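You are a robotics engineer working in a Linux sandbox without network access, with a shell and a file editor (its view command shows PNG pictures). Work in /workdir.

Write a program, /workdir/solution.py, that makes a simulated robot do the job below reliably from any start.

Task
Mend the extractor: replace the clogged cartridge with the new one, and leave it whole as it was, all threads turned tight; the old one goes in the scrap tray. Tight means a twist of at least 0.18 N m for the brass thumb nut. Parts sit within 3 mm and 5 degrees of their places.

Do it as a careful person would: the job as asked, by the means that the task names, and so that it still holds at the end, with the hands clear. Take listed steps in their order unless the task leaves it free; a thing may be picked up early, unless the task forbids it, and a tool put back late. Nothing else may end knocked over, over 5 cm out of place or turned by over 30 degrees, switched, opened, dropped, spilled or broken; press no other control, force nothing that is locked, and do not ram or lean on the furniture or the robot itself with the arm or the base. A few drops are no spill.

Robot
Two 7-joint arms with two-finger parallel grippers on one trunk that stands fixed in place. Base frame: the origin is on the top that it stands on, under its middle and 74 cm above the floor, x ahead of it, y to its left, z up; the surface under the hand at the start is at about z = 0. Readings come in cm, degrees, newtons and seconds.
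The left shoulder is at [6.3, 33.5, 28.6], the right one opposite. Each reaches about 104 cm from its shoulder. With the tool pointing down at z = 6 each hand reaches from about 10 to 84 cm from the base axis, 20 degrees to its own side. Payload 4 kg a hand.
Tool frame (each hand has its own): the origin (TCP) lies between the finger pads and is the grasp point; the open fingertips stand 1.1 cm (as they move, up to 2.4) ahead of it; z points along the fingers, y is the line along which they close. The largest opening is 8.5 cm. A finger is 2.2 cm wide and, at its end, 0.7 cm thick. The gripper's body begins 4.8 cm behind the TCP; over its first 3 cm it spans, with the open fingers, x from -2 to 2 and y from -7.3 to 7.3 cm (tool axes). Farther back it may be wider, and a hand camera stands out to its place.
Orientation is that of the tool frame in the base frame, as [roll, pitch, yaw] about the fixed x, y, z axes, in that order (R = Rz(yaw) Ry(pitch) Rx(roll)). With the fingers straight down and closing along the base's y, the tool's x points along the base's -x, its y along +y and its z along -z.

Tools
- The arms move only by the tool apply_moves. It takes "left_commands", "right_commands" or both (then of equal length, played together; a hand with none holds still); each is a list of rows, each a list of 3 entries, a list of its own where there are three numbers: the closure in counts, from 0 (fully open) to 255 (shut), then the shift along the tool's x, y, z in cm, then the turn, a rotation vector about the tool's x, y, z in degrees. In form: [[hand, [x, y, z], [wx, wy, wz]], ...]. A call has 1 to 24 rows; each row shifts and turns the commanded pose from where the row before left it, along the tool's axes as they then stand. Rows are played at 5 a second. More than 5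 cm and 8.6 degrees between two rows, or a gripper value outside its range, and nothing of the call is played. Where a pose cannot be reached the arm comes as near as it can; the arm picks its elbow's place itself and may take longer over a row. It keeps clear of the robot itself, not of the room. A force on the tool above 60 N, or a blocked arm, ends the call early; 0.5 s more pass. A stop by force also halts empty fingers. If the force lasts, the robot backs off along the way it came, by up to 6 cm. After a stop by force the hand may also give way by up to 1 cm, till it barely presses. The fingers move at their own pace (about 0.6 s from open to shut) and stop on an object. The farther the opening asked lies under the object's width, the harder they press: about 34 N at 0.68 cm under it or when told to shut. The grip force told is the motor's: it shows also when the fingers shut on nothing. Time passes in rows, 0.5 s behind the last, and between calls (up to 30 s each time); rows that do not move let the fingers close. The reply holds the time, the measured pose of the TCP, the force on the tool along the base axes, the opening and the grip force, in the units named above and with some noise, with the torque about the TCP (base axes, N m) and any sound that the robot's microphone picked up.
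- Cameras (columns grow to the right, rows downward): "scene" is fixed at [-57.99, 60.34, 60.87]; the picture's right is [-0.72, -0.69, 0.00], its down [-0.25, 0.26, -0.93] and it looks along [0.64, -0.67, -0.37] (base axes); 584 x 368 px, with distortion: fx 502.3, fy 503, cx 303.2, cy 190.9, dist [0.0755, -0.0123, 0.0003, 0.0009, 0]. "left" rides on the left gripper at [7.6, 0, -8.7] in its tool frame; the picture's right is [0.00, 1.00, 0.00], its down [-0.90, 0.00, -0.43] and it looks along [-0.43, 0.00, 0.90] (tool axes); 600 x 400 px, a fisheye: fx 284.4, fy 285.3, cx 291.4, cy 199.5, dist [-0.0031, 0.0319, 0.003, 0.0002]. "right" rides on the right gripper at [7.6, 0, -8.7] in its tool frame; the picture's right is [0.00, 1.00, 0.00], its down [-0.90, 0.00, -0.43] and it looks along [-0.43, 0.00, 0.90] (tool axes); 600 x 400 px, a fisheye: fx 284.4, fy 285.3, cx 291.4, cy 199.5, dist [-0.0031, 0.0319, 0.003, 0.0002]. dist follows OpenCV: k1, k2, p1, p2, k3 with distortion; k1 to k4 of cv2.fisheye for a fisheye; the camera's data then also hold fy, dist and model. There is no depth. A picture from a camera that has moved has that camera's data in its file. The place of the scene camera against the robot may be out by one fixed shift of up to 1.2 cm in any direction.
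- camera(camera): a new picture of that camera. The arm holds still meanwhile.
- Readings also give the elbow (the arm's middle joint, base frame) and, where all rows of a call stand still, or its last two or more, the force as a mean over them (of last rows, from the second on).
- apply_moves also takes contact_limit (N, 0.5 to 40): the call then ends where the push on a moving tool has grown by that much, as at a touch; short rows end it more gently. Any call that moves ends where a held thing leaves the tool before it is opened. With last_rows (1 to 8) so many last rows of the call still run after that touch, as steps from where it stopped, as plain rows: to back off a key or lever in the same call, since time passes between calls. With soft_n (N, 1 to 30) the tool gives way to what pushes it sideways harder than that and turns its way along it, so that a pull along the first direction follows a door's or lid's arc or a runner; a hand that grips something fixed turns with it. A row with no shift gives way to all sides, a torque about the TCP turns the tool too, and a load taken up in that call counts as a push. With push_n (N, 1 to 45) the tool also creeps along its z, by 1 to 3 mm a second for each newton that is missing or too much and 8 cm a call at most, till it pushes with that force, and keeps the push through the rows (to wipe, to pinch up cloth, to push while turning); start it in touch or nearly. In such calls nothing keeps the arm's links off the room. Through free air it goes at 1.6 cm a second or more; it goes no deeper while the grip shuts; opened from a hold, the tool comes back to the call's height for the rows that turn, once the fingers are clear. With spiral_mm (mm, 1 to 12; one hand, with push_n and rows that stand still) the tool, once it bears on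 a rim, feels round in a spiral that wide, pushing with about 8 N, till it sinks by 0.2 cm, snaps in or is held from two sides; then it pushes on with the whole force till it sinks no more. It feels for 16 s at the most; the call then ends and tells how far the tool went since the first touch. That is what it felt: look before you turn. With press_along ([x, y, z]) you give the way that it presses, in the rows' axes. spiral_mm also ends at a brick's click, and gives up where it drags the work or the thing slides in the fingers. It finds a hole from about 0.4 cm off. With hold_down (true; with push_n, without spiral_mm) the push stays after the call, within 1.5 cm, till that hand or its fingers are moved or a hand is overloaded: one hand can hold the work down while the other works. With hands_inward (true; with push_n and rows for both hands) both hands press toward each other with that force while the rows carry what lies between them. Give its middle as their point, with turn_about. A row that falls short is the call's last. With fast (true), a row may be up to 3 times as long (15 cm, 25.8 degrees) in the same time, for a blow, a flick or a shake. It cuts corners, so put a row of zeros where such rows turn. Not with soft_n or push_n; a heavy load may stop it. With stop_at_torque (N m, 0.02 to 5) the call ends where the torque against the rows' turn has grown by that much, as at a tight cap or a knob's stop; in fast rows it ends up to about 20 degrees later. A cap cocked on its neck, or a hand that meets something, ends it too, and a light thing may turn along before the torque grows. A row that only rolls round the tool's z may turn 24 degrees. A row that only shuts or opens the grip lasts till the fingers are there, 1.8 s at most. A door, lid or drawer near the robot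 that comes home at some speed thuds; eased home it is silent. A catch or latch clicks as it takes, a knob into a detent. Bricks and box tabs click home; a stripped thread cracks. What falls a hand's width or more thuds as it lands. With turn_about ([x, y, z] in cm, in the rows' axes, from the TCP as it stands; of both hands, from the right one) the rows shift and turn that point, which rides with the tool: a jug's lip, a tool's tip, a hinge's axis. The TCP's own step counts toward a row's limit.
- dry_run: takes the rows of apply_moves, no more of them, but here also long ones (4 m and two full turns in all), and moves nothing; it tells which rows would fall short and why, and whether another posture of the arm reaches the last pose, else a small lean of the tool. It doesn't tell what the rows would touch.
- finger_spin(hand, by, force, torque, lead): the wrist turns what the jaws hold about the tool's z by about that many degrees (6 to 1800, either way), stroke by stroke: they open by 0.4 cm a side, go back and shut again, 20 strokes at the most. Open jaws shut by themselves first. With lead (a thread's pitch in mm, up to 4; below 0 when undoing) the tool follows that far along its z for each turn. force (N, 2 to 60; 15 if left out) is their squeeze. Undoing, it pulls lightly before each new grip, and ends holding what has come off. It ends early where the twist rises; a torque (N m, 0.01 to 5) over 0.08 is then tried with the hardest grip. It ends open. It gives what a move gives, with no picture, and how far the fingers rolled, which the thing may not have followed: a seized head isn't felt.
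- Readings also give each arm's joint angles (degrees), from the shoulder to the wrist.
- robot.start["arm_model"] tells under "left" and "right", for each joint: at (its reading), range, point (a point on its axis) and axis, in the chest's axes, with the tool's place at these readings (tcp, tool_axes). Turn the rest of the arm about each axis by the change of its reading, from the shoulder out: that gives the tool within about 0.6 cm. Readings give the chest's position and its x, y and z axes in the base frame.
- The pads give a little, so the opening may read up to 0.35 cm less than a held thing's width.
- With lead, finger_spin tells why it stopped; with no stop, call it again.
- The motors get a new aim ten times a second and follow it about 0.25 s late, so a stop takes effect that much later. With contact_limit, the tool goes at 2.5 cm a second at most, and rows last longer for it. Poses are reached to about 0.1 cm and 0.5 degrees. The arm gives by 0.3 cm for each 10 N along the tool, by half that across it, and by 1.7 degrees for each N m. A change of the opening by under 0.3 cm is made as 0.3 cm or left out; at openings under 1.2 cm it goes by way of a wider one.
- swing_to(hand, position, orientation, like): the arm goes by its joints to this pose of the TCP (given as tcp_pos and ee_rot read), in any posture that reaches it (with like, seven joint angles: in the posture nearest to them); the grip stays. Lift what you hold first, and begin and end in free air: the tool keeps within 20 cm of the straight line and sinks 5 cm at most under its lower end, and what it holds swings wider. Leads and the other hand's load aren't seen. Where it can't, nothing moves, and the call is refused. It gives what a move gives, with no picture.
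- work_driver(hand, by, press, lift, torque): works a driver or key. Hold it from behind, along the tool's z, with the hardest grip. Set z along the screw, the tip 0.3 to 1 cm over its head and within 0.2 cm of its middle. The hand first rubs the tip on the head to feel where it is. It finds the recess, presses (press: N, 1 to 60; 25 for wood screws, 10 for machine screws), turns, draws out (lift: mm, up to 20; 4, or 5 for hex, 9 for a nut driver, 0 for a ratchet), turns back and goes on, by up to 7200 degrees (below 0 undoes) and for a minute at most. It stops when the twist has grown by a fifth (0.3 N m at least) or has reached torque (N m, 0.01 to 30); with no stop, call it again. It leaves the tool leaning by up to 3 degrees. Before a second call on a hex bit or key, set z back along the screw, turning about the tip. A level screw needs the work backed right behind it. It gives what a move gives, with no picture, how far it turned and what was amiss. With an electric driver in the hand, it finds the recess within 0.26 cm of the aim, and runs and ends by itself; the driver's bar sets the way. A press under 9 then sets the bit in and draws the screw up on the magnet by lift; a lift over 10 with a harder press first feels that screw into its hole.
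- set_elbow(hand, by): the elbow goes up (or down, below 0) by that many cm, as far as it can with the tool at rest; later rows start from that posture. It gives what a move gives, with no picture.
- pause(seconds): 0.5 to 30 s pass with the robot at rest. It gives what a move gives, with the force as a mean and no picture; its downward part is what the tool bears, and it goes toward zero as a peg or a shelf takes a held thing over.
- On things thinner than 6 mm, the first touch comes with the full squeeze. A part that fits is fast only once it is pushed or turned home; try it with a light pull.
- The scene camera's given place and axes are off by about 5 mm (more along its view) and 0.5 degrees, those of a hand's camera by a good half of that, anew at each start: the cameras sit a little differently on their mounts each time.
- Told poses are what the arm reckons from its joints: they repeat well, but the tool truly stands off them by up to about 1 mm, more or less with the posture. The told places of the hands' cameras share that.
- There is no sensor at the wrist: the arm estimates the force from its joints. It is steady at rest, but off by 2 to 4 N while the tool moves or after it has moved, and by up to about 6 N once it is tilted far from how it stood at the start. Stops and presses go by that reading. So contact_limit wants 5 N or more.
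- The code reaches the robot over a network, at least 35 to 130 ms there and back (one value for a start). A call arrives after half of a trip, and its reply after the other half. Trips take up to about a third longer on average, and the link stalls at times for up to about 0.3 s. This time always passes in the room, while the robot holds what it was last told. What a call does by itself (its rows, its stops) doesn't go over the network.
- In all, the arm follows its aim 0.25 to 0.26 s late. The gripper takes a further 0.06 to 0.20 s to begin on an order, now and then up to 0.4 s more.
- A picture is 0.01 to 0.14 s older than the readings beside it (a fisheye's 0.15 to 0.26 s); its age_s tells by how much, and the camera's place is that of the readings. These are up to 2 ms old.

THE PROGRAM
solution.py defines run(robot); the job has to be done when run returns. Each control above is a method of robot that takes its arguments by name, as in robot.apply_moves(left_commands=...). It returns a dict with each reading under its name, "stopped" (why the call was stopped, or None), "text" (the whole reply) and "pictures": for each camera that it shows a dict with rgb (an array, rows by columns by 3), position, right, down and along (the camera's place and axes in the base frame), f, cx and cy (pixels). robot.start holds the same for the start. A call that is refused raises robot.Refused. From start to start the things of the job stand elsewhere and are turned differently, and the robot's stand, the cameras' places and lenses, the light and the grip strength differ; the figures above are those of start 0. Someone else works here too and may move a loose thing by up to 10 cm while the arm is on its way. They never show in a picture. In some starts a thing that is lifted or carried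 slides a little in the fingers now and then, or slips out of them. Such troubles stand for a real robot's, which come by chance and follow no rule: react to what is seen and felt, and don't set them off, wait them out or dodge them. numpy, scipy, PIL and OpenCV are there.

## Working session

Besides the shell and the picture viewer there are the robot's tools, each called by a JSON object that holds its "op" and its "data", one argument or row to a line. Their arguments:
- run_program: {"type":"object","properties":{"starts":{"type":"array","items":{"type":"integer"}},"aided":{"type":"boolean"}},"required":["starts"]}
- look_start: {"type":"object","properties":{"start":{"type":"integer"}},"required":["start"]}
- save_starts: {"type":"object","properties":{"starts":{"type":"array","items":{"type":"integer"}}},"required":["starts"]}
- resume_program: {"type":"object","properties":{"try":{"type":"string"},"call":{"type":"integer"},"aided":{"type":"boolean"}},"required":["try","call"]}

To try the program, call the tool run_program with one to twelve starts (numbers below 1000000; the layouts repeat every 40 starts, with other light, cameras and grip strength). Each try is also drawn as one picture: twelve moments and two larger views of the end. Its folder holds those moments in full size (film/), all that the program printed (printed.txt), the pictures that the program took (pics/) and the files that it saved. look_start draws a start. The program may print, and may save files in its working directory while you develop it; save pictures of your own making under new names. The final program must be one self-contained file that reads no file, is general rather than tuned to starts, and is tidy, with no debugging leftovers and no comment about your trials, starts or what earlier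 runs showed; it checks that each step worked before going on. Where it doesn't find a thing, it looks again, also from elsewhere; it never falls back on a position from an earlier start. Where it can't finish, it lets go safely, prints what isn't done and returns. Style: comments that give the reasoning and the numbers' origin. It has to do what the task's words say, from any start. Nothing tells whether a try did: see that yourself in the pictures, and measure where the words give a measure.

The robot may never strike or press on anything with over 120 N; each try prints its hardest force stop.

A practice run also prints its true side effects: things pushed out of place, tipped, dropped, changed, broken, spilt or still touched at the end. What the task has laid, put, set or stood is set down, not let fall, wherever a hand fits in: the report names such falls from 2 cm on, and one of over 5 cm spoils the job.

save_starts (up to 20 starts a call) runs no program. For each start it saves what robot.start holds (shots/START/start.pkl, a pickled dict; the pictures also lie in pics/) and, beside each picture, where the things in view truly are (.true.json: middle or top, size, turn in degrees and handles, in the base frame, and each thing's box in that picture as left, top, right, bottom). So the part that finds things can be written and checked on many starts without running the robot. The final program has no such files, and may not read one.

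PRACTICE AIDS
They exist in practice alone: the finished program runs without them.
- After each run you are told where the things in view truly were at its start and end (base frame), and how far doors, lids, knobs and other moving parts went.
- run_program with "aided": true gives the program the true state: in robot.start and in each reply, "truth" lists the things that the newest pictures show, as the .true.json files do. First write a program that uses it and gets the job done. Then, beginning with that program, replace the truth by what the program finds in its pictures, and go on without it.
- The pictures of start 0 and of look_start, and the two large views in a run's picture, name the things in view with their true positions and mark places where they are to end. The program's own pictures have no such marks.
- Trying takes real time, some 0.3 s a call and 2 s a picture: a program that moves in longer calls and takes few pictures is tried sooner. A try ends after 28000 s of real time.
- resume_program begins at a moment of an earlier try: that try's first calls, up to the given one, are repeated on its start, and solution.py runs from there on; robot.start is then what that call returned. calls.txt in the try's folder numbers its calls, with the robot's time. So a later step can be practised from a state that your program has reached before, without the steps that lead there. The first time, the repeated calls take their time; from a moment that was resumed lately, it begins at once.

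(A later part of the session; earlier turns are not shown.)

```bash
cd /workdir; cat dev/src/a_geometry.py dev/src/b_shapes.py dev/src/d_hand.py
```

```text
"""Replace the clogged cartridge of the fume extractor.

The job: undo the two thumb nuts, lift off the grille and the prefilter, put the old
cartridge in the scrap tray, put the new one in, and build everything up again.

Things are found in the hands' pictures: a colour template gives the rough pose and a
fit of the outline the exact one. Every part is looked at before it is gripped, while it
is held and after it has been set down, and what went amiss is done again from there.

Units are cm, degrees, newtons and N m. A pose is a 4 x 4 matrix. A part's frame has its
origin in the middle of its foot and z up its axis. A hand's frame is the tool frame
turned over, so that z is up when the fingers point down; its x points to the camera.
"""
import itertools

import cv2
import numpy as np
from scipy import ndimage
from scipy.spatial.transform import Rotation


class Mishap(Exception):
    """A step went wrong in a way that a fresh look and another go may put right."""


class GiveUp(Exception):
    """The job can't be finished."""


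# ---------------------------------------------------------------------------- geometry

def wrap(angle):
    return (angle + 180) % 360 - 180


def ramp(x, zero, one):
    """A soft threshold: 0 at `zero`, 1 at `one`."""
    return np.clip((x - zero) / (one - zero), 0, 1)


def pose(place=(0, 0, 0), yaw=0.0, lean=0.0, side=0.0):
    matrix = np.eye(4)
    matrix[:3, :3] = Rotation.from_euler('ZYX', [yaw, lean, side], degrees=True).as_matrix()
    matrix[:3, 3] = place
    return matrix


def angles(matrix):
    """The yaw, lean and side of pose()."""
    return Rotation.from_matrix(matrix[:3, :3]).as_euler('ZYX', degrees=True)


def tilt(matrix):
    return np.degrees(np.arccos(np.clip(matrix[2, 2], -1, 1)))


def lifted(matrix, height):
    return pose((0, 0, height)) @ matrix


def apart(a, b):
    """The distance between two poses as seen from above."""
    return np.linalg.norm(a[:2, 3] - b[:2, 3])


def placed(matrices, points):
    """Points of a frame in the base frame, for one pose or a stack of poses."""
    return points @ np.swapaxes(matrices[..., :3, :3], -1, -2) + matrices[..., None, :3, 3]


def nudges(steps):
    """The poses for one or many steps of three shifts and a rotation vector."""
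    steps = np.asarray(steps, float)
    matrices = np.zeros(steps.shape[:-1] + (4, 4))
    matrices[..., :3, :3] = Rotation.from_rotvec(steps[..., 3:], degrees=True).as_matrix()
    matrices[..., :3, 3] = steps[..., :3]
    matrices[..., 3, 3] = 1
    return matrices


def ring(radius, z, count=12, x=0.0, y=0.0):
    turn = (np.arange(count) + 0.5) * 2 * np.pi / count
    return np.c_[x + radius * np.cos(turn), y + radius * np.sin(turn), np.full(count, z)]


def mirrored(*points):
    """The points with their mirror images in x and in y."""
    return np.unique([(i * x, j * y, z) for x, y, z in points
                      for i in (1, -1) for j in (1, -1)], axis=0).astype(float)


# ------------------------------------------------------------------------------ shapes
# All sizes are measured on the extractor itself. Its frame stands on the table under the
# middle of the housing, with x along the line of the studs.

STUD_X = 9.2            # the studs' distance from the middle
STUD_TOP = 7.4
THREAD_TOP = 6.85       # a nut slides down the plain tip until its foot is here
PITCH = 0.1
HOUSING_RADIUS = 7.2
HOUSING_TOP = 5.7
PLATE_TOP = 0.4
TRAY_FLOOR = 0.4

COLOURS = ('table', 'black', 'white', 'green', 'blue', 'red', 'brass', 'olive')


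class Wall:
    """An upright face between two heights: points on its outline and their normals,
    which point away from the side that has more of the `contrast`."""

    def __init__(self, points, normals, low, high, contrast):
        self.points, self.normals = np.asarray(points, float), np.asarray(normals, float)
        self.low, self.high, self.contrast = low, high, contrast


def round_wall(radius, low, high, contrast, count, x=0.0, inward=False, keep=None):
    points, normals = ring(radius, 0, count, x), ring(-1 if inward else 1, 0, count)
    chosen = keep(points) if keep else slice(None)
    return Wall(points[chosen], normals[chosen], low, high, contrast)


def flat_wall(start, end, low, high, contrast, count):
    """Seen from above, the solid lies to the left of the way from start to end."""
    along = np.subtract(end, start)
    points = start + np.outer((np.arange(count) + 1) / (count + 1), along)
    normal = np.r_[along[1], -along[0], 0] / np.linalg.norm(along)
    return Wall(np.c_[points, np.zeros(count)], np.tile(normal, (count, 1)), low, high, contrast)


def box_walls(corners, low, high, contrast, count):
    return [flat_wall(a, b, low, high, contrast, count)
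            for a, b in zip(corners, corners[1:] + corners[:1])]


def grille_walls(foot):
    low, high = foot, foot + 0.5
    walls = [round_wall(7.2, low, high, 'black', 90, keep=lambda p: abs(p[:, 1]) > 2.3)]
    for end in (1, -1):
        root, tip = np.array([7.0, 1.85]) * end, np.array([9.5, 1.26]) * end
        walls += [round_wall(1.3, low, high, 'black', 24, x=end * STUD_X,
                             keep=lambda p: abs(p[:, 0]) > 9.5),
                  flat_wall(tip, root, low, high, 'black', 7),
                  flat_wall(root * (1, -1), tip * (1, -1), low, high, 'black', 7)]
    return walls


class Shape:
    """How a thing looks and how much room it takes.

    patches: (points, colour, weight); a weight below 0 says that the colour is not there.
    solids:  upright cylinders (x, y, radius, top) that contain the thing.
    period:  the turn about z after which it looks the same; 0 for a round thing.
    hold, width: how high over its foot the pads take it, and how thick it is there.
    """

    def __init__(self, patches, walls, solids, period=0, hold=None, width=None):
        self.points = np.vstack([points for points, _, _ in patches])
        self.colours = np.concatenate([[COLOURS.index(colour)] * len(points)
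                                       for points, colour, _ in patches])
        weights = np.concatenate([[weight / len(points)] * len(points)
                                  for points, _, weight in patches])
        self.weights = weights / np.abs(weights).sum()
        self.walls, self.solids, self.period = walls, solids, period
        self.hold, self.width = hold, width
        self.radius = max(np.hypot(x, y) + radius for x, y, radius, _ in solids)
        self.hull = np.vstack([ring(share * radius, z, 16, x, y) for x, y, radius, top in solids
                               for share, z in ((0.5, 0), (1, 0), (1, top))])


def dish(colour, filling, bed, top):
    """A round dish, 12 across with a wall of 0.3, and a knob of 2 in the middle of its bed."""
    patches = [(np.vstack([ring(r, bed) for r in (2.6, 4.2)]), filling, 1),
               (ring(0.5, top, 6), colour, 1),
               (ring(5.85, top, 24), colour, 1),
               (ring(4.2, bed), colour, -0.5),
               (ring(8.2, top), colour, -0.5)]
    walls = [round_wall(6.0, 0, top, colour, 72),
             round_wall(5.7, bed, top, colour, 72, inward=True),
             round_wall(1.0, bed, top, colour, 16)]
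    # The fingertips reach 0.6 past the point that they hold and stay 0.35 over the bed.
    return Shape(patches, walls, [(0, 0, 6.0, top)], hold=bed + 0.95, width=2.0)


NEW_CARTRIDGE = dish('green', 'black', bed=1.2, top=3.0)
PREFILTER = dish('blue', 'white', bed=0.5, top=2.2)
# The old cartridge's frame has the table's brown, so its bed has to give it away.
OLD_CARTRIDGE = Shape(
    [(np.vstack([ring(r, 1.2, 16) for r in (2.4, 3.5, 4.5)]), 'olive', 2),
     (ring(0.5, 3.0, 6), 'olive', -1), (ring(6.0, 3.0, 24), 'olive', -1)],
    [round_wall(5.7, 1.2, 3.0, 'brown', 72, inward=True), round_wall(1.0, 1.2, 3.0, 'brown', 16)],
    NEW_CARTRIDGE.solids, hold=NEW_CARTRIDGE.hold, width=2.0)
GRILLE = Shape(
    [(np.vstack([ring(6.4, 0.5, 20), ring(0.6, 2.3, 4)]), 'black', 2),
     (mirrored((7.8, 0.9, 0.5), (8.5, 0.7, 0.5), (10.0, 0, 0.5)), 'black', 1.5),
     (mirrored((1.5, 8.0, 0.5), (4.3, 6.9, 0.5), (6.6, 4.8, 0.5), (8.4, 2.7, 0.5),
               (10.0, 2.0, 0.5), (11.3, 0, 0.5)), 'black', -2)],
    grille_walls(0), [(0, 0, 7.2, 0.5), (0, 0, 1.3, 2.3), (8.7, 0, 1.8, 0.5), (-8.7, 0, 1.8, 0.5)],
    period=180, hold=1.45, width=2.6)
NUT = Shape(
    [(ring(0.65, 1.5, 8), 'brass', 1), (ring(1.1, 1.5), 'brass', 1.5),
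     (ring(1.15, 0.2), 'brass', 0.5), (ring(2.0, 0.75, 16), 'brass', -2.5),
     (ring(0.05, 1.5, 2), 'brass', -0.3)],
    [round_wall(1.3, 0, 1.5, 'brass', 32), round_wall(0.3, 1.5, 1.5, 'light', 10, inward=True)],
    [(0, 0, 1.35, 1.5)], hold=0.95, width=2.6)
# A nut that stands on its rim, with its axis along x.
NUT_ON_RIM = Shape(
    [(mirrored((0.45, 0, 2.6), (0.45, 0.6, 2.4), (0.45, 1.1, 1.6), (0, 0, 2.7)), 'brass', 1),
     (mirrored((1.4, 0, 1.35), (1.3, 0.7, 1.35), (1.1, 1.4, 1.35), (0, 2.0, 1.35)), 'brass', -1)],
    [], [(0, 0, 1.5, 2.7)], period=180)
TRAY = Shape(
    [(mirrored((7.3, 0, 1), (7.3, 3.8, 1), (7.3, 7.3, 1), (3.8, 7.3, 1), (0, 7.3, 1)), 'red', 2),
     (mirrored((10.8, 0, 1.5), (10.8, 5, 1.5), (5, 10.8, 1.5), (0, 10.8, 1.5)), 'red', -1)],
    box_walls([(8.5, -8.5), (8.5, 8.5), (-8.5, 8.5), (-8.5, -8.5)], 0, 3.0, 'red', 14),
    [(0, 0, 9.0, 3.0)] + [(x, y, 3.5, 3.0) for x, y, _ in mirrored((5.7, 5.7, 0))], period=90)

# The base plate is longer on the side that bears the lettering.
PLATE_WALLS = box_walls([(9.5, -10.0), (9.5, 8.5), (-9.5, 8.5), (-9.5, -10.0)],
                        0, PLATE_TOP, 'white', 26)
PLATE_PATCHES = [
    (np.array([(x, y, PLATE_TOP) for x in (-8, -4, 0, 4, 8) for y in (-9.4, 7.6)]), 'white', 1),
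    (np.array([(x, y, PLATE_TOP) for x in (-8, -4, 0, 4, 8) for y in (-11, 9.3)]), 'table', 1)]
PLATE_SOLIDS = [(0, -0.7, 10.0, PLATE_TOP)] + [
    (x, y - 0.7, 4.0, PLATE_TOP) for x, y, _ in mirrored((6.5, 6.3, 0))]
HOUSING_SOLIDS = [(0, 0, HOUSING_RADIUS, HOUSING_TOP)] + [
    solid for end in (1, -1)
    for solid in ((8.8 * end, 0, 1.8, HOUSING_TOP), (STUD_X * end, 0, 0.3, STUD_TOP))]
HOUSING = Shape(PLATE_PATCHES, [], HOUSING_SOLIDS)
OPEN_EXTRACTOR = Shape(PLATE_PATCHES, PLATE_WALLS, HOUSING_SOLIDS + PLATE_SOLIDS, period=360)
WHOLE_EXTRACTOR = Shape(
    PLATE_PATCHES + [(ring(6.4, 6.2, 20), 'black', 2), (ring(9.0, 6.2), 'black', -1),
                     (mirrored((8.5, 0.6, 7.7), (9.9, 0.6, 7.7)), 'brass', 1.5)],
    PLATE_WALLS + grille_walls(HOUSING_TOP)[:1], OPEN_EXTRACTOR.solids, period=360)


# ------------------------------------------------------------------------------- hands

UPPER_ARM, FOREARM, WRIST_TO_TCP = 42.1, 31.4, 30.95    # from the arm's model
# The elbow's range keeps the wrist 24.3 to 73.5 from the shoulder; 1 is left as a margin.
NEAREST_WRIST, FARTHEST_WRIST = 25.6, 72.4
HOLD_AHEAD = 1.8        # things are held this far past the TCP, 0.6 short of the fingertips
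TRANSIT_HEIGHT = 35.0   # well over the tallest thing on the table, the leaflet (26.5)

# Closures in counts; the opening is 8.5 * (1 - closure / 255).
READY = 130             # 4.2: wide of a knob, yet the fingers fit into a dish
OFF_NUT = 150           # 3.5: just clear of a nut
LIGHTLY = 186           # 2.3: about 15 N on a nut, too little to harm its thread
SHUT = 255

# Points on the underside of a half-open hand: fingertips, knuckles, body, wrist and camera.
HAND_HULL = np.vstack([
    mirrored((1.1, 2.4, -2.3), (1.1, 1.2, -2.3), (1.3, 3.6, 0.5), (1.6, 5.0, 2.8),
             (2.0, 6.6, 4.8), (2.0, 3.3, 4.8), (2.0, 0, 4.8)),
    ring(4.6, 10.0), ring(4.6, 18.0),
    [(x, y, 6.5) for x in (4.5, 7.0, 9.6) for y in (-2, 0, 2)]])


class Hand:
    """One arm with its gripper and camera."""

    def __init__(self, robot, name):
        self.robot, self.name = robot, name
        self.readings = robot.start
        self.outward = 1 if name == 'left' else -1
        first_joint = robot.start['arm_model'][name]['point'][0]
        self.shoulder = np.add(robot.start['chest position'], (first_joint[0], first_joint[1], 0))
        self.closure = 0
        self.mount = np.eye(4)      # the camera's true pose in its told one
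        self.calibrated = False
        self.load = None            # the part in the fingers
        self.grasp = np.eye(4)      # and its pose in the hand's frame

    def reading(self, name):
        return self.readings[f'{self.name}_{name}']

    @property
    def opening(self):
        return self.reading('gripper_width')

    @property
    def frame(self):
        roll, pitch, yaw = self.reading('ee_rot')
        return pose(self.reading('tcp_pos'), yaw, pitch, roll - 180)

    def call(self, tool, **arguments):
        """Use one of the robot's tools; returns why it stopped, if it did."""
        try:
            self.readings = getattr(self.robot, tool)(**arguments)
        except self.robot.Refused as refusal:
            raise Mishap(f'a call was refused: {refusal}') from None
        stopped = self.readings['stopped']
        part = self.load
        if part and (self.opening < part.shape.width - 0.7 or 'left the tool' in (stopped or '')):
            part.pose, part.sure = self.frame @ self.grasp, False
            self.load = None
            raise Mishap(f'the {part.name} slipped out of the fingers')
        return stopped

    def play(self, rows, **options):
        """Play rows of (shift, turn) in the hand's frame, until one is stopped."""
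        to_tool = np.array([1, -1, -1])
        commands = [[self.closure, (to_tool * row[:3]).tolist(), (to_tool * row[3:]).tolist()]
                    for row in np.asarray(rows, float)]
        for batch in np.array_split(np.arange(len(commands)), np.ceil(len(commands) / 24)):
            stopped = self.call('apply_moves', **{f'{self.name}_commands': [commands[k] for k in batch]},
                                **options)
            if stopped:
                return stopped
        return None

    def grip(self, closure):
        self.closure = closure
        self.play(np.zeros((1, 6)))

    def release(self):
        self.load = None
        self.grip(READY)

    def look(self):
        # A picture is up to 0.26 s old and the arm lags as much, so let it come to rest.
        self.play(np.zeros((1, 6)))
        return View(self.robot.camera(camera=self.name)['pictures'][self.name], self)

    def torque(self):
        """The twist about the vertical; single readings scatter by 0.1, so take a mean."""
        values = []
        for _ in range(4):
            self.call('pause', seconds=0.5)
            values.append(self.reading('wrist_torque')[2])
        return np.mean(values)

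    # Reach

    def bearing(self, place):
        """The direction from the shoulder. At this yaw the last joint is mid-range."""
        return np.degrees(np.arctan2(place[..., 1] - self.shoulder[1], place[..., 0] - self.shoulder[0]))

    def span(self, frames):
        """From the shoulder to the wrist."""
        return frames[..., :3, 3] + WRIST_TO_TCP * frames[..., :3, 2] - self.shoulder

    def strain(self, frame):
        """How awkward a pose is: 0 if it is easy, infinite if it is out of reach."""
        span = np.linalg.norm(self.span(frame))
        yaw, lean, side = angles(frame)
        twist = abs(wrap(yaw - self.bearing(frame[:3, 3])))
        if not NEAREST_WRIST < span < FARTHEST_WRIST or twist > 125:
            return np.inf
        near_limit = max(0, NEAREST_WRIST + 1.2 - span, span - FARTHEST_WRIST + 1.2)
        return 4 * near_limit + 0.5 * np.hypot(lean, side) + (twist / 60) ** 2

    def within_reach(self, point):
        """The path point, shifted toward or away from the shoulder as far as it has to be."""
        span = self.span(pose(point[:3], *point[3:]))
        radius = np.hypot(*span[:2])
        limits = [np.sqrt(max(limit ** 2 - span[2] ** 2, 0)) for limit in (NEAREST_WRIST, FARTHEST_WRIST)]
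        return point + np.r_[span[:2] * (np.clip(radius, *limits) / radius - 1), 0, 0, 0, 0]

    def raise_elbow(self):
        """Turning the hand makes the elbow wander sideways and down, toward things."""
        span = self.span(self.frame)
        length = np.linalg.norm(span)
        bend = np.arccos(np.clip((UPPER_ARM ** 2 + length ** 2 - FOREARM ** 2) / (2 * UPPER_ARM * length), -1, 1))
        highest = self.shoulder[2] + UPPER_ARM * np.sin(np.arcsin(span[2] / length) + bend)
        if self.reading('elbow')[2] < highest - 2.5:
            self.call('set_elbow', hand=self.name, by=30)

    # Motion. A path is an array of points (x, y, z, yaw, lean, side).

    def course(self, target, spacing, bulge=0.0):
        """A path from here to the target, bowed sideways by `bulge`. The yaw is counted
        from the bearing, so the last joint never has to pass the end of its range."""
        here = self.frame
        start, end = np.r_[here[:3, 3], angles(here)], np.r_[target[:3, 3], angles(target)]
        last_joint = -self.outward * self.reading('joint angles')[6]
        start[3] = last_joint + wrap(start[3] - self.bearing(start) - last_joint)
        end[3] = wrap(end[3] - self.bearing(end))
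        way = end - start
        share = np.linspace(0, 1, 2 + int((np.hypot(*way[:2]) + abs(bulge)) / spacing))
        path = start + np.outer(share, way)
        path[:, :2] += np.outer(4 * share * (1 - share) * bulge, (-way[1], way[0])) / max(np.hypot(*way[:2]), 1)
        path[:, 3] += np.unwrap(self.bearing(path), period=360)
        return path

    def follow(self, path, step, **options):
        """Go along a path by rows of at most `step` and 8 degrees; returns why it stopped."""
        rows = []
        for start, end in zip(path, path[1:]):
            way = end - start
            count = 1 + int(max(np.linalg.norm(way[:3]) / step, np.abs(way[3:]).sum() / 8.3))
            frames = [pose(point[:3], *point[3:]) for point in np.linspace(start, end, count + 1)]
            for before, after in zip(frames, frames[1:]):
                change = np.linalg.inv(before) @ after
                rows.append(np.r_[change[:3, 3], Rotation.from_matrix(change[:3, :3]).as_rotvec(degrees=True)])
        stopped = self.play(rows, **options)
        if stopped and not options:
            raise Mishap(f'the {self.name} arm was stopped: {stopped}')
        # A pose that isn't reached is no stop to the robot, so compare.
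        miss = np.linalg.inv(self.frame) @ pose(path[-1, :3], *path[-1, 3:])
        if not stopped and (np.linalg.norm(miss[:3, 3]) > 1.2 or np.abs(angles(miss)).max() > 6):
            raise Mishap(f'the {self.name} arm fell short of a pose')
        return stopped

    def move(self, target, step=2.0, **options):
        return self.follow(self.course(target, np.inf), step, **options)

    def shift(self, height, step=2.0, **options):
        """Go straight up or down."""
        return self.move(lifted(self.frame, height), step, **options)

    def settle(self, target, tolerance=0.035):
        """Go to the target exactly. The joints stick by up to 0.1, which the readings show."""
        marks = mirrored((0, STUD_X / 2, -3.0))
        for _ in range(6):
            self.move(target)
            if np.abs(placed(self.frame, marks) - placed(target, marks))[:, :2].max() < tolerance:
                break

    def lower(self, depth, step=0.15):
        """Go down until something is touched; returns the depth that is left.

        The force is only estimated and off by up to 4 N in motion, hence the limit of 7 N.
        Short rows keep the overshoot of the 0.25 s lag near 0.1.
        """
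        goal = self.frame[2, 3] - depth
        self.shift(-depth, step, contact_limit=7)
        return self.frame[2, 3] - goal

    def is_held_fast(self):
        """Pull lightly, with the 10 N that bend the arm by 0.35, and see if the hand rises."""
        before = self.frame
        up = np.r_[before[2, :3] * 0.35, 0, 0, 0]
        self.play([up, np.zeros(6)])
        fast = self.frame[2, 3] - before[2, 3] < 0.18
        if fast:
            self.play([-up])
        return fast

    def feel_for_hole(self):
        """Spiral under a light push until the held part drops in."""
        self.play(np.zeros((5, 6)), push_n=8, spiral_mm=4,
                  press_along=(self.frame[2, :3] * (-1, 1, 1)).tolist())
```

```bash
cd /workdir; cat dev/src/f_job.py
```

```text
# --------------------------------------------------------------------------------- job

ASIDE, IN_TRAY, IN_PLACE = 'on the table', 'in the scrap tray', 'in its place'
CARRY_HEIGHT = 3.8      # just over the tray and the loose parts, so that a slip is a short fall
LOOK_HEIGHT = 14.0      # from here a dish shows whole above the fingertips
STROKE = 45             # a nut is turned from this far on one side of the bearing to the other
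TIGHT = 0.3             # the twist to be measured: the 0.18 asked for and the readings' scatter


def hand_frame(point, yaw, lean, back=HOLD_AHEAD):
    """The hand's pose that aims at a point from `back` away."""
    return pose(point, yaw, lean) @ pose((0, 0, back))


def hold_point(shape, where):
    return placed(where, np.array([[0, 0, shape.hold]]))[0]


class Job:
    def __init__(self, robot):
        self.hands = [Hand(robot, 'left'), Hand(robot, 'right')]
        self.hand = None        # the one at work; the other keeps out of its way
        self.table = None
        self.extractor = Thing('extractor', OPEN_EXTRACTOR)
        self.tray = Thing('scrap tray', TRAY)
        self.new = Thing('new cartridge', NEW_CARTRIDGE, pose((0, 0, PLATE_TOP)))
        self.old = Thing('old cartridge', OLD_CARTRIDGE, pose((0, 0, PLATE_TOP)))
        self.prefilter = Thing('prefilter', PREFILTER, pose((0, 0, 3.4)))
        self.grille = Thing('grille', GRILLE, pose((0, 0, HOUSING_TOP)))
        self.nuts = [Thing(name, NUT, pose((x, 0, 6.2)))
                     for name, x in (('first nut', STUD_X), ('second nut', -STUD_X))]
        self.loose = [self.tray, self.new, self.old, self.prefilter, self.grille] + self.nuts

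    def steps(self):
        """The whole job, as (what is done, how)."""
        def bring(part, goal):
            return f'put the {part.name} {goal}', lambda: self.bring(part, goal)

        return ([('find the things', self.survey)]
                + [bring(part, ASIDE) for part in self.nuts + [self.grille, self.prefilter]]
                + [bring(self.old, IN_TRAY)]
                + [bring(part, IN_PLACE) for part in [self.new, self.prefilter, self.grille] + self.nuts])

    # What stands where

    def seat(self, part):
        return self.extractor.pose @ part.seat

    def things(self, but=None):
        """(shape, pose) of all that stands on the table."""
        return [(thing.shape, thing.pose) for thing in [self.extractor] + self.loose
                if thing is not but and thing is not self.hand.load]

    def is_mounted(self, part):
        """Whether the part is in the housing or on its stud, if not yet all the way down."""
        seat = self.seat(part)
        return part.sure and apart(part.pose, seat) < 0.5 and -0.4 < part.pose[2, 3] - seat[2, 3] < 1.0

    def goal_pose(self, part, goal):
        return self.seat(part) if goal == IN_PLACE else lifted(self.tray.pose, TRAY_FLOOR)

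    def has_arrived(self, part, goal):
        if goal == ASIDE:
            return part.pose[2, 3] < 0.3 and tilt(part.pose) < 4
        offset = np.linalg.inv(self.goal_pose(part, goal)) @ part.pose
        if tilt(offset) > 4 or abs(offset[2, 3]) > 0.3:
            return False
        if goal == IN_TRAY:
            return np.abs(offset[:2, 3]).max() < 2.5    # the room that a dish has in the tray
        turned = part.shape.period and abs(wrap(2 * angles(offset)[0])) / 2
        return np.hypot(*offset[:2, 3]) < 0.3 and turned < 2

    # Getting about

    def survey(self):
        """Look over the table from high up, and from more places while something is missing."""
        for hand in self.hands:
            hand.shift(max(0, TRANSIT_HEIGHT - 2 - hand.frame[2, 3]))
        # The hand that stands farther in goes to its own side first and so makes room.
        views = []
        for hand in sorted(self.hands, key=lambda hand: hand.outward * hand.frame[1, 3]):
            self.rest(hand)
            views.append(hand.look())
        wanted = {self.extractor: WHOLE_EXTRACTOR, self.new: NEW_CARTRIDGE, self.tray: TRAY}
        for places in ([(28, 10, 0), (46, 14, -20)], [(34, 44, -30), (22, 2, -40)], [(56, 30, 0), (40, 0, 60)]):
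            for hand in self.hands:
                for x, y, yaw in places:
                    hand.move(pose((x, y * hand.outward, TRANSIT_HEIGHT), yaw * hand.outward), 4)
                    views.append(hand.look())
                self.rest(hand)
            for thing, shape in wanted.items():
                where, score = sweep(shape, views, (0, -85), (70, 85))[0]
                thing.pose = where if score > 0.5 else None
            missing = [thing.name for thing in wanted if thing.pose is None]
            if not missing:
                break
        else:
            raise GiveUp('not found: ' + ', '.join(missing))
        for part in [self.old, self.prefilter, self.grille] + self.nuts:
            part.pose = self.seat(part)
        self.table = Table(views, [(thing.shape, thing.pose) for thing in wanted], self.hands)

    def rest(self, hand, swing=0):
        """Take a hand up and to its own side, `swing` degrees out from straight ahead."""
        path = hand.course(lifted(hand.frame, max(0, TRANSIT_HEIGHT - 2 - hand.frame[2, 3])), np.inf)
        hand.follow(np.array([hand.within_reach(point) for point in path]), 4)
        ahead = hand_frame(hand.shoulder * (1, 1, 0), swing * hand.outward, 0, TRANSIT_HEIGHT)
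        hand.follow(hand.course(ahead @ pose((30, 0, 0)), 4), 4.5)
        hand.raise_elbow()

    def make_room(self, place):
        """Have the idle arm rest where the working one can come to this place."""
        idle = next(hand for hand in self.hands if hand is not self.hand)
        way = place[:2] - idle.shoulder[:2]

        def room(tip):
            return np.linalg.norm(way - np.clip(way @ tip / (tip @ tip), 0, 1) * tip)

        # Two hands with their cameras need 24 between them, if the shoulder leaves as much.
        needed = min(24, np.linalg.norm(way) - 2)
        if idle.frame[2, 3] > TRANSIT_HEIGHT - 1 and room(idle.frame[:2, 3] - idle.shoulder[:2]) > needed:
            return
        # Beyond the table's edge there may be a wall.
        edge = (self.table.cells[self.table.bare][:, 1] * idle.outward).max() + 3
        swings = [swing for swing in range(0, 91, 15)
                  if not swing or abs(idle.shoulder[1]) + 30 * np.sin(np.radians(swing)) < edge]
        roomy = [swing for swing in swings if room(30 * pose(yaw=swing * idle.outward)[:2, 0]) > needed]
        self.rest(idle, (roomy or swings[-1:])[0])

    def travel(self, target):
        """Take the working hand and its load to the target, low but clear of all things."""
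        hand = self.hand
        self.make_room(target[:3, 3])
        ground = np.maximum(self.table.heights(self.things(), 1.5), self.table.tall)
        hull, step = HAND_HULL, 3.5
        if hand.load:
            hull, step = np.vstack([hull, placed(hand.grasp, hand.load.shape.hull)]), 1.8
        ground = np.maximum(ground + 0.9, CARRY_HEIGHT)
        routes = []
        for bulge in (0, 5, -5, 10, -10, 16, -16):
            path = np.array([hand.within_reach(point) for point in hand.course(target, step * 0.8, bulge)])
            points = np.array([placed(pose(point[:3] * (1, 1, 0), *point[3:]), hull) for point in path])
            needed = (self.table.at(ground, points) - points[..., 2]).max(1)
            needed = ndimage.maximum_filter1d(needed, 3)
            needed[[0, -1]] = np.maximum(needed[[0, -1]], path[[0, -1], 2])
            # Climb before an obstacle and sink after it, by at most 1 in 1.
            along = np.r_[0, np.cumsum(np.linalg.norm(np.diff(path[:, :2], axis=0), axis=1))]
            heights = (needed - abs(along - along[:, None])).max(1)
            cruise = heights if hand.load else np.maximum(heights, path[:, 2])
            cramped = np.maximum(12 - self.table.at(self.table.clearance, path), 0)
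            routes.append((along[-1] + 3 * heights.max() + 3 * cramped.max(), len(routes),
                           np.c_[path[:, :2], cruise, path[:, 3:]]))
        path = np.array([hand.within_reach(point) for point in min(routes)[2]])
        hand.shift(max(0, path[0, 2] - hand.frame[2, 3]), step) if path[0, 2] > hand.frame[2, 3] + 0.3 else None
        path[0] = hand.course(target, np.inf)[0]
        hand.follow(path, step * 1.3)
        hand.raise_elbow()
        hand.move(target, 1.5)

    def vantage(self, hand, point, twist=0, height=LOOK_HEIGHT):
        """The easiest pose from which the hand looks at a point, as (strain, pose)."""
        frames = [hand_frame(point, hand.bearing(point) + twist, lean, height) for lean in range(-30, 31, 3)]
        frames = [lifted(frame, max(0, (self.table.at(self.table.tall, points) + 1 - points[:, 2]).max()))
                  for frame, points in zip(frames, placed(np.array(frames), HAND_HULL))]
        return min(((hand.strain(frame), frame) for frame in frames), key=lambda option: option[0])

    def look_at(self, point, twist=0, height=LOOK_HEIGHT):
        strain, frame = self.vantage(self.hand, point, twist, height)
        if np.isinf(strain):
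            raise Mishap(f'the {self.hand.name} hand finds no place to look from')
        self.travel(frame)
        return self.hand.look()

    def work_with(self, hand):
        """Make this the working hand. The first time, it learns how its camera really sits,
        from the extractor's outlines seen from several sides and heights."""
        self.hand = hand
        if hand.closure != READY:
            hand.grip(READY)
        middle = self.extractor.pose[:3, 3] + (0, 0, HOUSING_TOP)
        if hand.calibrated or self.vantage(hand, middle)[0] > 15:
            return
        toward = pose(yaw=hand.bearing(middle))[:3, :3]
        stations = [(middle + toward @ offset, twist, height) for offset, twist, height in (
            ((0, 0, 0), 0, 20), ((0, 3, 0), 55, 12), ((-3, 0, 0), 0, 10), ((0, -3, 0), -55, 12))]
        views = [self.look_at(*station) for station in stations if self.vantage(hand, *station)[0] < 20]
        shape = WHOLE_EXTRACTOR if self.is_mounted(self.grille) else OPEN_EXTRACTOR
        where, share = fit(shape, views, self.extractor.pose, (1, 1, 0, 0, 0, 3),
                           things=self.hiding(), calibrate=True)
        if share < 0.5:
            raise Mishap("the extractor's outlines don't fit the pictures")
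        hand.calibrated = True
        self.move_extractor(where)

    # Seeing

    def hiding(self, but=None):
        """(shape, pose) of all that can stand in the way of a view."""
        things = [(HOUSING, self.extractor.pose)] + self.things(but)[1:]
        hand = self.hand
        return things + ([(hand.load.shape, hand.frame @ hand.grasp)] if hand.load not in (None, but) else [])

    def move_extractor(self, where):
        change = where @ np.linalg.inv(self.extractor.pose)
        for part in self.loose[1:]:
            if self.is_mounted(part):
                part.pose = change @ part.pose
        self.extractor.pose = where

    def sight_extractor(self, view):
        """The arm's reckoning is off by up to 0.1, differently in each posture, so take
        the extractor's place afresh from the posture in which it is to be worked on."""
        shape = WHOLE_EXTRACTOR if self.is_mounted(self.grille) else OPEN_EXTRACTOR
        where, share = fit(shape, [view], self.extractor.pose, (0.2, 0.2, 0, 0, 0, 0.4), things=self.hiding())
        if share > 0.5:
            self.move_extractor(where)

    def confirm(self, part, view):
        """If the part still lies as it was believed to, take its exact pose from the view."""
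        turn = 4 if part.shape.period else 0
        where, score = climb(part.shape, [view], part.pose, (0.6, 0.6, 0, 0, 0, turn))
        where, share = fit(part.shape, [view], where, (0.5, 0.5, 0, 0, 0, turn), things=self.hiding(part))
        if score < 0.3 or share < 0.55 or apart(where, part.pose) > 1.5:
            return False
        part.pose = where
        return True

    def search(self, part, views, radius):
        """Find the part near its last place, at any height and tilt; returns (pose, match)."""
        middle = part.pose[:2, 3]
        lying = [NUT, NUT_ON_RIM] if part.shape is NUT else [part.shape]
        rivals = [nut.pose for nut in self.nuts if part.shape is NUT and nut is not part]
        starts = [(shape, where, score) for shape in lying for z in (0, 1.5, 3, 4.5, 6, 7.4)
                  for where, score in sweep(shape, views, middle - radius, middle + radius, z, 2)
                  if self.table.at(self.table.clearance, where[:3, 3]) > 0
                  and all(apart(where, rival) > 1.8 for rival in rivals)]
        finds = [(part.pose, -1)]
        for shape, where, _ in sorted(starts, key=lambda start: -start[2])[:6]:
            size, slant = (0.3, 5) if part.shape is NUT else (1.0, 15)
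            spread = np.array([size, size, size, slant, slant, 8 if shape.period else 0])
            where, _ = climb(shape, views, where, spread)
            where, score = climb(shape, views, where, spread / 3)
            if shape is NUT_ON_RIM:
                where = where @ pose((-0.75, 0, 1.35), lean=90)
            finds.append((where, score))
        return max(finds, key=lambda find: find[1])

    def locate(self, part):
        """Look at the part. If it isn't where it was, look from two sides and ever more widely."""
        point = part.pose[:3, 3] + (0, 0, 2)
        view = self.look_at(point)
        if apart(part.pose, self.extractor.pose) < 12:
            self.sight_extractor(view)
        if part.sure and self.confirm(part, view):
            return
        print(f'searching for the {part.name}')
        for height, radius in ((LOOK_HEIGHT, 14), (26, 28), (LOOK_HEIGHT, 14), (30, 45), (LOOK_HEIGHT, 14)):
            point = part.pose[:3, 3] * (1, 1, 0) + (0, 0, 3)
            views = [self.look_at(point, twist, height) for twist in (-45, 45)]
            where, score = self.search(part, views, radius)
            if score < 0.4:
                continue
            moved = apart(where, part.pose)
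            part.pose = where
            if height == LOOK_HEIGHT and moved < 8:
                self.refine(part, views)
                part.sure = True
                return
        raise GiveUp(f'the {part.name} is not to be found')

    def refine(self, part, views):
        """Fit a part that may lie any way; one that lies level on the table is put exactly so."""
        turn = 4 if part.shape.period else 0
        things = self.hiding(part)
        if tilt(part.pose) < 60:
            slant = 2 if part.shape is NUT else 8
            part.pose, _ = fit(part.shape, views, part.pose, (0.6, 0.6, 0.6, slant, slant, turn), things=things)
        if tilt(part.pose) < (10 if part.shape is NUT else 2) and part.pose[2, 3] < 0.2:
            level = pose(part.pose[:3, 3] * (1, 1, 0), angles(part.pose)[0])
            part.pose, _ = fit(part.shape, views, level, (0.5, 0.5, 0, 0, 0, turn), things=things)
< truncated lines 281-320 >
...+ turn, lean)

    def choose_grasp(self, part, goal):
        """The best (hand, turn, lean). Leaning the hand about the line of its pads brings
        the wrist into reach and keeps the grip square; it has to suit both ends of the way."""
        inside = part.shape is not NUT and apart(part.pose, self.extractor.pose) < 3
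        others = [] if inside or self.is_mounted(part) else self.things(but=part)
        ground = np.maximum(self.table.heights(others, 0), self.table.tall - 4)
        free_yaw = tilt(part.pose) <= 6 and not part.shape.period
        slant = tilt(part.pose) if tilt(part.pose) < 60 else 0
        options = []
        for hand in self.hands:
            bearing = hand.bearing(part.pose[:3, 3])
            for turn in bearing + np.arange(-90, 91, 30) if free_yaw else (0, 180):
                for lean in range(-36, 37, 2) if slant > 6 else range(-18, 19, 2):
                    frame = self.grasp_frame(part, turn, lean)
                    grasp = np.linalg.inv(frame) @ part.pose
                    cost = max(hand.strain(frame), hand.strain(lifted(frame, 5)))
                    if np.isinf(cost):
                        continue
                    if part.shape is NUT and self.is_mounted(part):
                        cost = max(cost, *(hand.strain(self.grasp_frame(part, turn + end, lean))
                                           for end in (-STROKE, STROKE)))
                    elif slant > 6:     # a slanting part is best taken along its own axis
                        cost += tilt(grasp)
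                    points = placed(frame, HAND_HULL)
                    cost += 30 * max(0, (self.table.at(ground, points) - points[:, 2]).max())
                    if goal != ASIDE:   # where the goal is out of reach, it is set down on the way
                        cost += min(self.delivery(hand, part.shape, grasp, self.goal_pose(part, goal))[0], 25)
                    options.append((cost + 1.5 * (hand is not self.hand), len(options), hand, turn, lean))
        if not options or np.isinf(min(options)[0]):
            raise GiveUp(f'the {part.name} is out of reach')
        return min(options)[2:]

    def free_spot(self, part, goal):
        """A bare place close by, with room for the hand, from which the part can go on to its goal."""
        hand, table = self.hand, self.table
        room = ndimage.distance_transform_edt(table.heights(self.things(), 0) == 0) * table.CELL
        size = max(part.shape.radius, 4)
        onward = self.goal_pose(part, IN_TRAY if goal == IN_TRAY else IN_PLACE)[:3, 3]

        def awkward(hand):      # an upright hand works and looks best 30 to 62 from its shoulder
            return np.maximum(abs(table.distance_to(hand.shoulder[:2]) - 46) - 16, 0)

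        cost = (table.distance_to(hand.frame[:2, 3]) + 5 * awkward(hand)
                + 3 * np.maximum(max(14, size + 6) - table.clearance, 0) + 4 * np.maximum(size + 3.5 - room, 0)
                + 5 * np.min([awkward(other) for other in self.hands
                              if other is hand and goal == ASIDE or self.vantage(other, onward, 0, 4)[0] < 9]
                             or [awkward(hand)], axis=0))
        cost[(room < size + 1) | (table.clearance < size + 2)] = np.inf
        return [table.cells[::4, ::4].reshape(-1, 2)[k] for k in np.argsort(cost[::4, ::4], axis=None)[:200]
                if np.isfinite(cost[::4, ::4].flat[k])]

    # Handling

    def bring(self, part, goal):
        """Look, pick up, put down, and look again, until the part is seen to be at its goal."""
        for _ in range(12):
            try:
                self.work_with(self.choose_grasp(part, goal)[0])
                self.locate(part)
                if self.has_arrived(part, goal):
                    return
                hand, turn, lean = self.choose_grasp(part, goal)
                self.work_with(hand)
                self.pick_up(part, turn, lean)
                self.put_down(part, goal)
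                self.locate(part)
                if self.has_arrived(part, goal):
                    return
            except Mishap as mishap:
                print(mishap)
                self.let_go()
        raise GiveUp(f"the {part.name} can't be put {goal}")

    def let_go(self):
        """Set down whatever the working hand holds, open it and draw it back."""
        hand = self.hand
        try:
            if hand.load:
                hand.shift(3, 0.5, contact_limit=10)
                self.put_aside(hand.load, ASIDE)
        except Mishap as mishap:
            print(mishap)
        try:
            if hand.load:
                hand.load.pose, hand.load.sure = hand.frame @ hand.grasp, False
                hand.lower(hand.load.pose[2, 3] + 0.5, 0.3)
            hand.release()
            hand.shift(max(0, 14 - hand.frame[2, 3]), 1)
            hand.raise_elbow()
        except Mishap as mishap:
            print(mishap)

    def pick_up(self, part, turn, lean):
        hand = self.hand
        # Look once more from just above: somebody may have moved it meanwhile.
        self.travel(lifted(self.grasp_frame(part, turn, lean), 5))
        view = hand.look()
        if self.is_mounted(part):
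            self.sight_extractor(view)
        if part.shape is NUT and self.is_mounted(part):
            part.pose = pose(np.r_[self.seat(part)[:2, 3], part.pose[2, 3]])
        elif tilt(part.pose) < 60 and not self.confirm(part, view):
            raise Mishap(f'the {part.name} is no longer where it was')
        frame = self.grasp_frame(part, turn, lean)
        hand.settle(lifted(frame, 2), 0.06)
        if hand.lower(2, 0.3) > 0.4:
            part.sure = False
            raise Mishap(f'the fingers met something above the {part.name}')
        hand.settle(frame, 0.06)
        if part.shape is NUT and self.is_mounted(part):
            self.unscrew(part, lean)
        else:
            hand.grip(SHUT)
        if abs(hand.opening - part.shape.width) > 0.35:
            part.sure = False
            raise Mishap(f'the fingers missed the {part.name}')
        # Closing has brought it midway between the pads.
        hand.load, hand.grasp = part, np.linalg.inv(hand.frame) @ part.pose
        hand.grasp[1, 3] -= hold_point(part.shape, hand.grasp)[1]
        # Straight up, out of the housing or off the studs.
        clear = (HOUSING_TOP if part.shape.width < 2.3 else STUD_TOP) + 0.9 if self.is_mounted(part) else 0
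        if hand.shift(max(clear - part.pose[2, 3], 1.5), 0.4, contact_limit=12):
            hand.release()
            part.sure = False
            raise Mishap(f'the {part.name} is stuck')
        self.inspect_load()

    def put_down(self, part, goal):
        hand = self.hand
        if goal == ASIDE or np.isinf(self.delivery(hand, part.shape, hand.grasp, self.goal_pose(part, goal))[0]):
            self.put_aside(part, goal)
        elif goal == IN_TRAY:
            self.put_in_tray(part)
        else:
            self.insert(part)

    def set_down(self):
        """Lower the load until it rests on what is under it, and leave it there."""
        hand, part = self.hand, self.hand.load
        lowest = placed(hand.frame @ hand.grasp, part.shape.hull)[:, 2].min()
        if lowest > 1.2:
            lowest = 1.2 + hand.lower(lowest - 1.2, 0.4)
        hand.lower(lowest + 0.15)
        where = hand.frame @ hand.grasp
        part.sure = tilt(where) < 10 and where[2, 3] < 0.8
        floor = TRAY_FLOOR if apart(where, self.tray.pose) < 4 else 0
        part.pose = pose(np.r_[where[:2, 3], floor], angles(where)[0]) if part.sure else where
        hand.release()
        hand.shift(3, 1)

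    def put_aside(self, part, goal):
        """Lay the load on a bare spot, as level as the hand can. A nut that was found on its
        rim is tipped by 45 degrees: from 29 on, it falls over onto its face."""
        hand = self.hand
        axis = hand.grasp[:3, 2] * (np.sign(hand.grasp[0, 2]) if tilt(hand.grasp) > 60 else 1)
        lean = np.clip(-np.degrees(np.arctan2(axis[0], axis[2])), -45, 30)
        for spot in self.free_spot(part, goal):
            frame = pose(np.r_[spot, 0], hand.bearing(spot), lean)
            frame[2, 3] = CARRY_HEIGHT - placed(frame @ hand.grasp, part.shape.hull)[:, 2].min()
            if np.isfinite(hand.strain(frame) + hand.strain(lifted(frame, -CARRY_HEIGHT))):
                self.travel(frame)
                self.inspect_load()
                self.set_down()
                return
        raise Mishap(f'there is no room to lay the {part.name} down')

    def put_in_tray(self, part):
        hand = self.hand
        for _ in range(4):
            strain, frame = self.delivery(hand, part.shape, hand.grasp, self.goal_pose(part, IN_TRAY))
            if np.isinf(strain):
                break
            self.travel(lifted(frame, CARRY_HEIGHT))
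            view = self.inspect_load()
            view.cover(part.shape, hand.frame @ hand.grasp)
            middle = self.tray.pose[:2, 3]
            where, score = sweep(TRAY, [view], middle - 12, middle + 12, count=2)[0]
            if score < 0.15:
                break
            self.tray.pose, _ = fit(TRAY, [view], where, (1, 1, 0, 0, 0, 5))
            if apart(self.tray.pose, hand.frame @ hand.grasp) < 0.8 and tilt(hand.frame @ hand.grasp) < 4:
                self.set_down()
                return
        self.put_aside(part, IN_TRAY)

    def insert(self, part):
        """Put the load into the housing or onto the studs, which leave it about 0.1 of play."""
        hand = self.hand
        entry = HOUSING_TOP if part.shape.width < 2.3 else STUD_TOP
        bottom = THREAD_TOP if part.shape is NUT else part.seat[2, 3]

        def aim(foot):
            strain, frame = self.delivery(hand, part.shape, hand.grasp, self.seat(part))
            if np.isinf(strain):
                raise Mishap(f'the {part.name} has slid too far in the fingers')
            return lifted(frame, foot - part.seat[2, 3])

        def foot():
            return (hand.frame @ hand.grasp)[2, 3]

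        self.travel(aim(entry + 1.0))
        for attempt in range(4):
            # The part and the extractor show in the same picture, so most errors cancel.
            for _ in range(3):
                before = aim(entry + 0.5)
                self.sight_extractor(self.inspect_load())
                hand.settle(aim(entry + 0.5))
                if np.abs(placed(before, HAND_HULL) - placed(aim(entry + 0.5), HAND_HULL)).max() < 0.4:
                    break
            hand.lower(foot() - entry + 0.7, 0.1)
            if foot() > entry - 0.3 and (attempt or part.shape is NUT):
                hand.feel_for_hole()
            if foot() < entry - 0.3:
                hand.lower(max(foot() - bottom, 0) + 0.3, 0.2)
                if hand.is_held_fast() if part.shape is NUT else foot() < bottom + 0.25:
                    part.pose = lifted(self.seat(part), bottom - part.seat[2, 3])
                    hand.load = None
                    if part.shape is NUT:
                        self.screw_on(part)
                    hand.release()
                    hand.shift(entry + 5 - hand.frame[2, 3], 1)
                    return
            hand.shift(entry + 1.0 - foot(), 0.4)
        raise Mishap(f"the {part.name} won't go into its place")

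    # Turning the nuts. The hand turns about the stud itself, so it may lean meanwhile.

    def stroke(self, nut, closure, twist, lean):
        """Set the fingers, then turn round the stud to `twist` from the bearing."""
        hand = self.hand
        hand.grip(closure)
        point = hold_point(NUT, nut.pose)
        path = hand.course(hand_frame(point, hand.bearing(point) + twist, lean), np.inf)
        path = np.linspace(path[0], path[1], 2 + int(abs(path[1, 3] - path[0, 3]) / 7.9))
        path[1:, :3] = [hand_frame(point, yaw, lean)[:3, 3] for yaw in path[1:, 3]]
        hand.follow(path, 2)

    def unscrew(self, nut, lean):
        """Turn the nut until a light pull lifts it; it stays in the fingers."""
        hand = self.hand
        for _ in range(10 * 180 // STROKE):     # the thread has a good 6 turns
            self.stroke(nut, OFF_NUT, -STROKE, lean)
            nut.pose[2, 3] = min(nut.pose[2, 3] + PITCH * STROKE / 180, THREAD_TOP)
            self.stroke(nut, SHUT, STROKE, lean)
            if abs(hand.opening - NUT.width) > 0.35:
                return
            if nut.pose[2, 3] > THREAD_TOP - 1.5 * PITCH and not hand.is_held_fast():
                nut.pose[2, 3] += 0.35
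                return
            hand.raise_elbow()
        raise GiveUp(f"the {nut.name} doesn't come off")

    def screw_on(self, nut):
        """Run the nut down with a light grip, which slips once it seats, then tighten it."""
        hand = self.hand
        point = hold_point(NUT, nut.pose)
        lean = min(range(-18, 19, 2), key=lambda lean: max(
            hand.strain(hand_frame(point, hand.bearing(point) + twist, lean)) for twist in (-STROKE, 0, STROKE)))
        seated = nut.seat[2, 3]
        for _ in range(10 * 180 // STROKE):
            self.stroke(nut, OFF_NUT, STROKE, lean)
            nut.pose[2, 3] = max(nut.pose[2, 3] - PITCH * STROKE / 180, seated)
            self.stroke(nut, LIGHTLY, -STROKE, lean)
            hand.raise_elbow()
            if nut.pose[2, 3] < seated + 0.1 * PITCH:
                twist = self.tighten(nut, lean)
                if twist > TIGHT:
                    print(f'the {nut.name} is tight: {twist:.2f} N m')
                    return
        nut.sure = False
        raise Mishap(f"the {nut.name} doesn't tighten")

    def tighten(self, nut, lean):
        """Turn on by small steps with the full grip; returns the greatest twist felt.

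        The torque reading has an offset that depends on the way the joints last turned,
        so it is compared with the open hand's, both before and after turning the same way.
        """
        hand = self.hand
        self.stroke(nut, OFF_NUT, 15, lean)
        self.stroke(nut, OFF_NUT, 8, lean)
        before = hand.torque()
        hand.grip(SHUT)
        axis = hand.frame[2, :3]
        swing = np.cross(axis, (0, 0, HOLD_AHEAD))
        greatest = -np.inf
        for _ in range(8):
            hand.play([-2 * np.r_[np.radians(swing), axis]])
            greatest = max(greatest, hand.torque())
            if greatest - before > TIGHT + 0.1:
                break
        hand.grip(OFF_NUT)
        return greatest - max(before, hand.torque())


def run(robot):
    job = Job(robot)
    steps = job.steps()
    try:
        while steps:
            steps[0][1]()
            print('done:', steps.pop(0)[0])
    except (GiveUp, Mishap) as trouble:
        print(f'Stopped: {trouble}. Not done: ' + '; '.join(name for name, _ in steps))
        if job.hand:
            job.let_go()
    if job.hand:
        try:
            job.rest(job.hand)
        except Mishap as mishap:
            print(mishap)
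```

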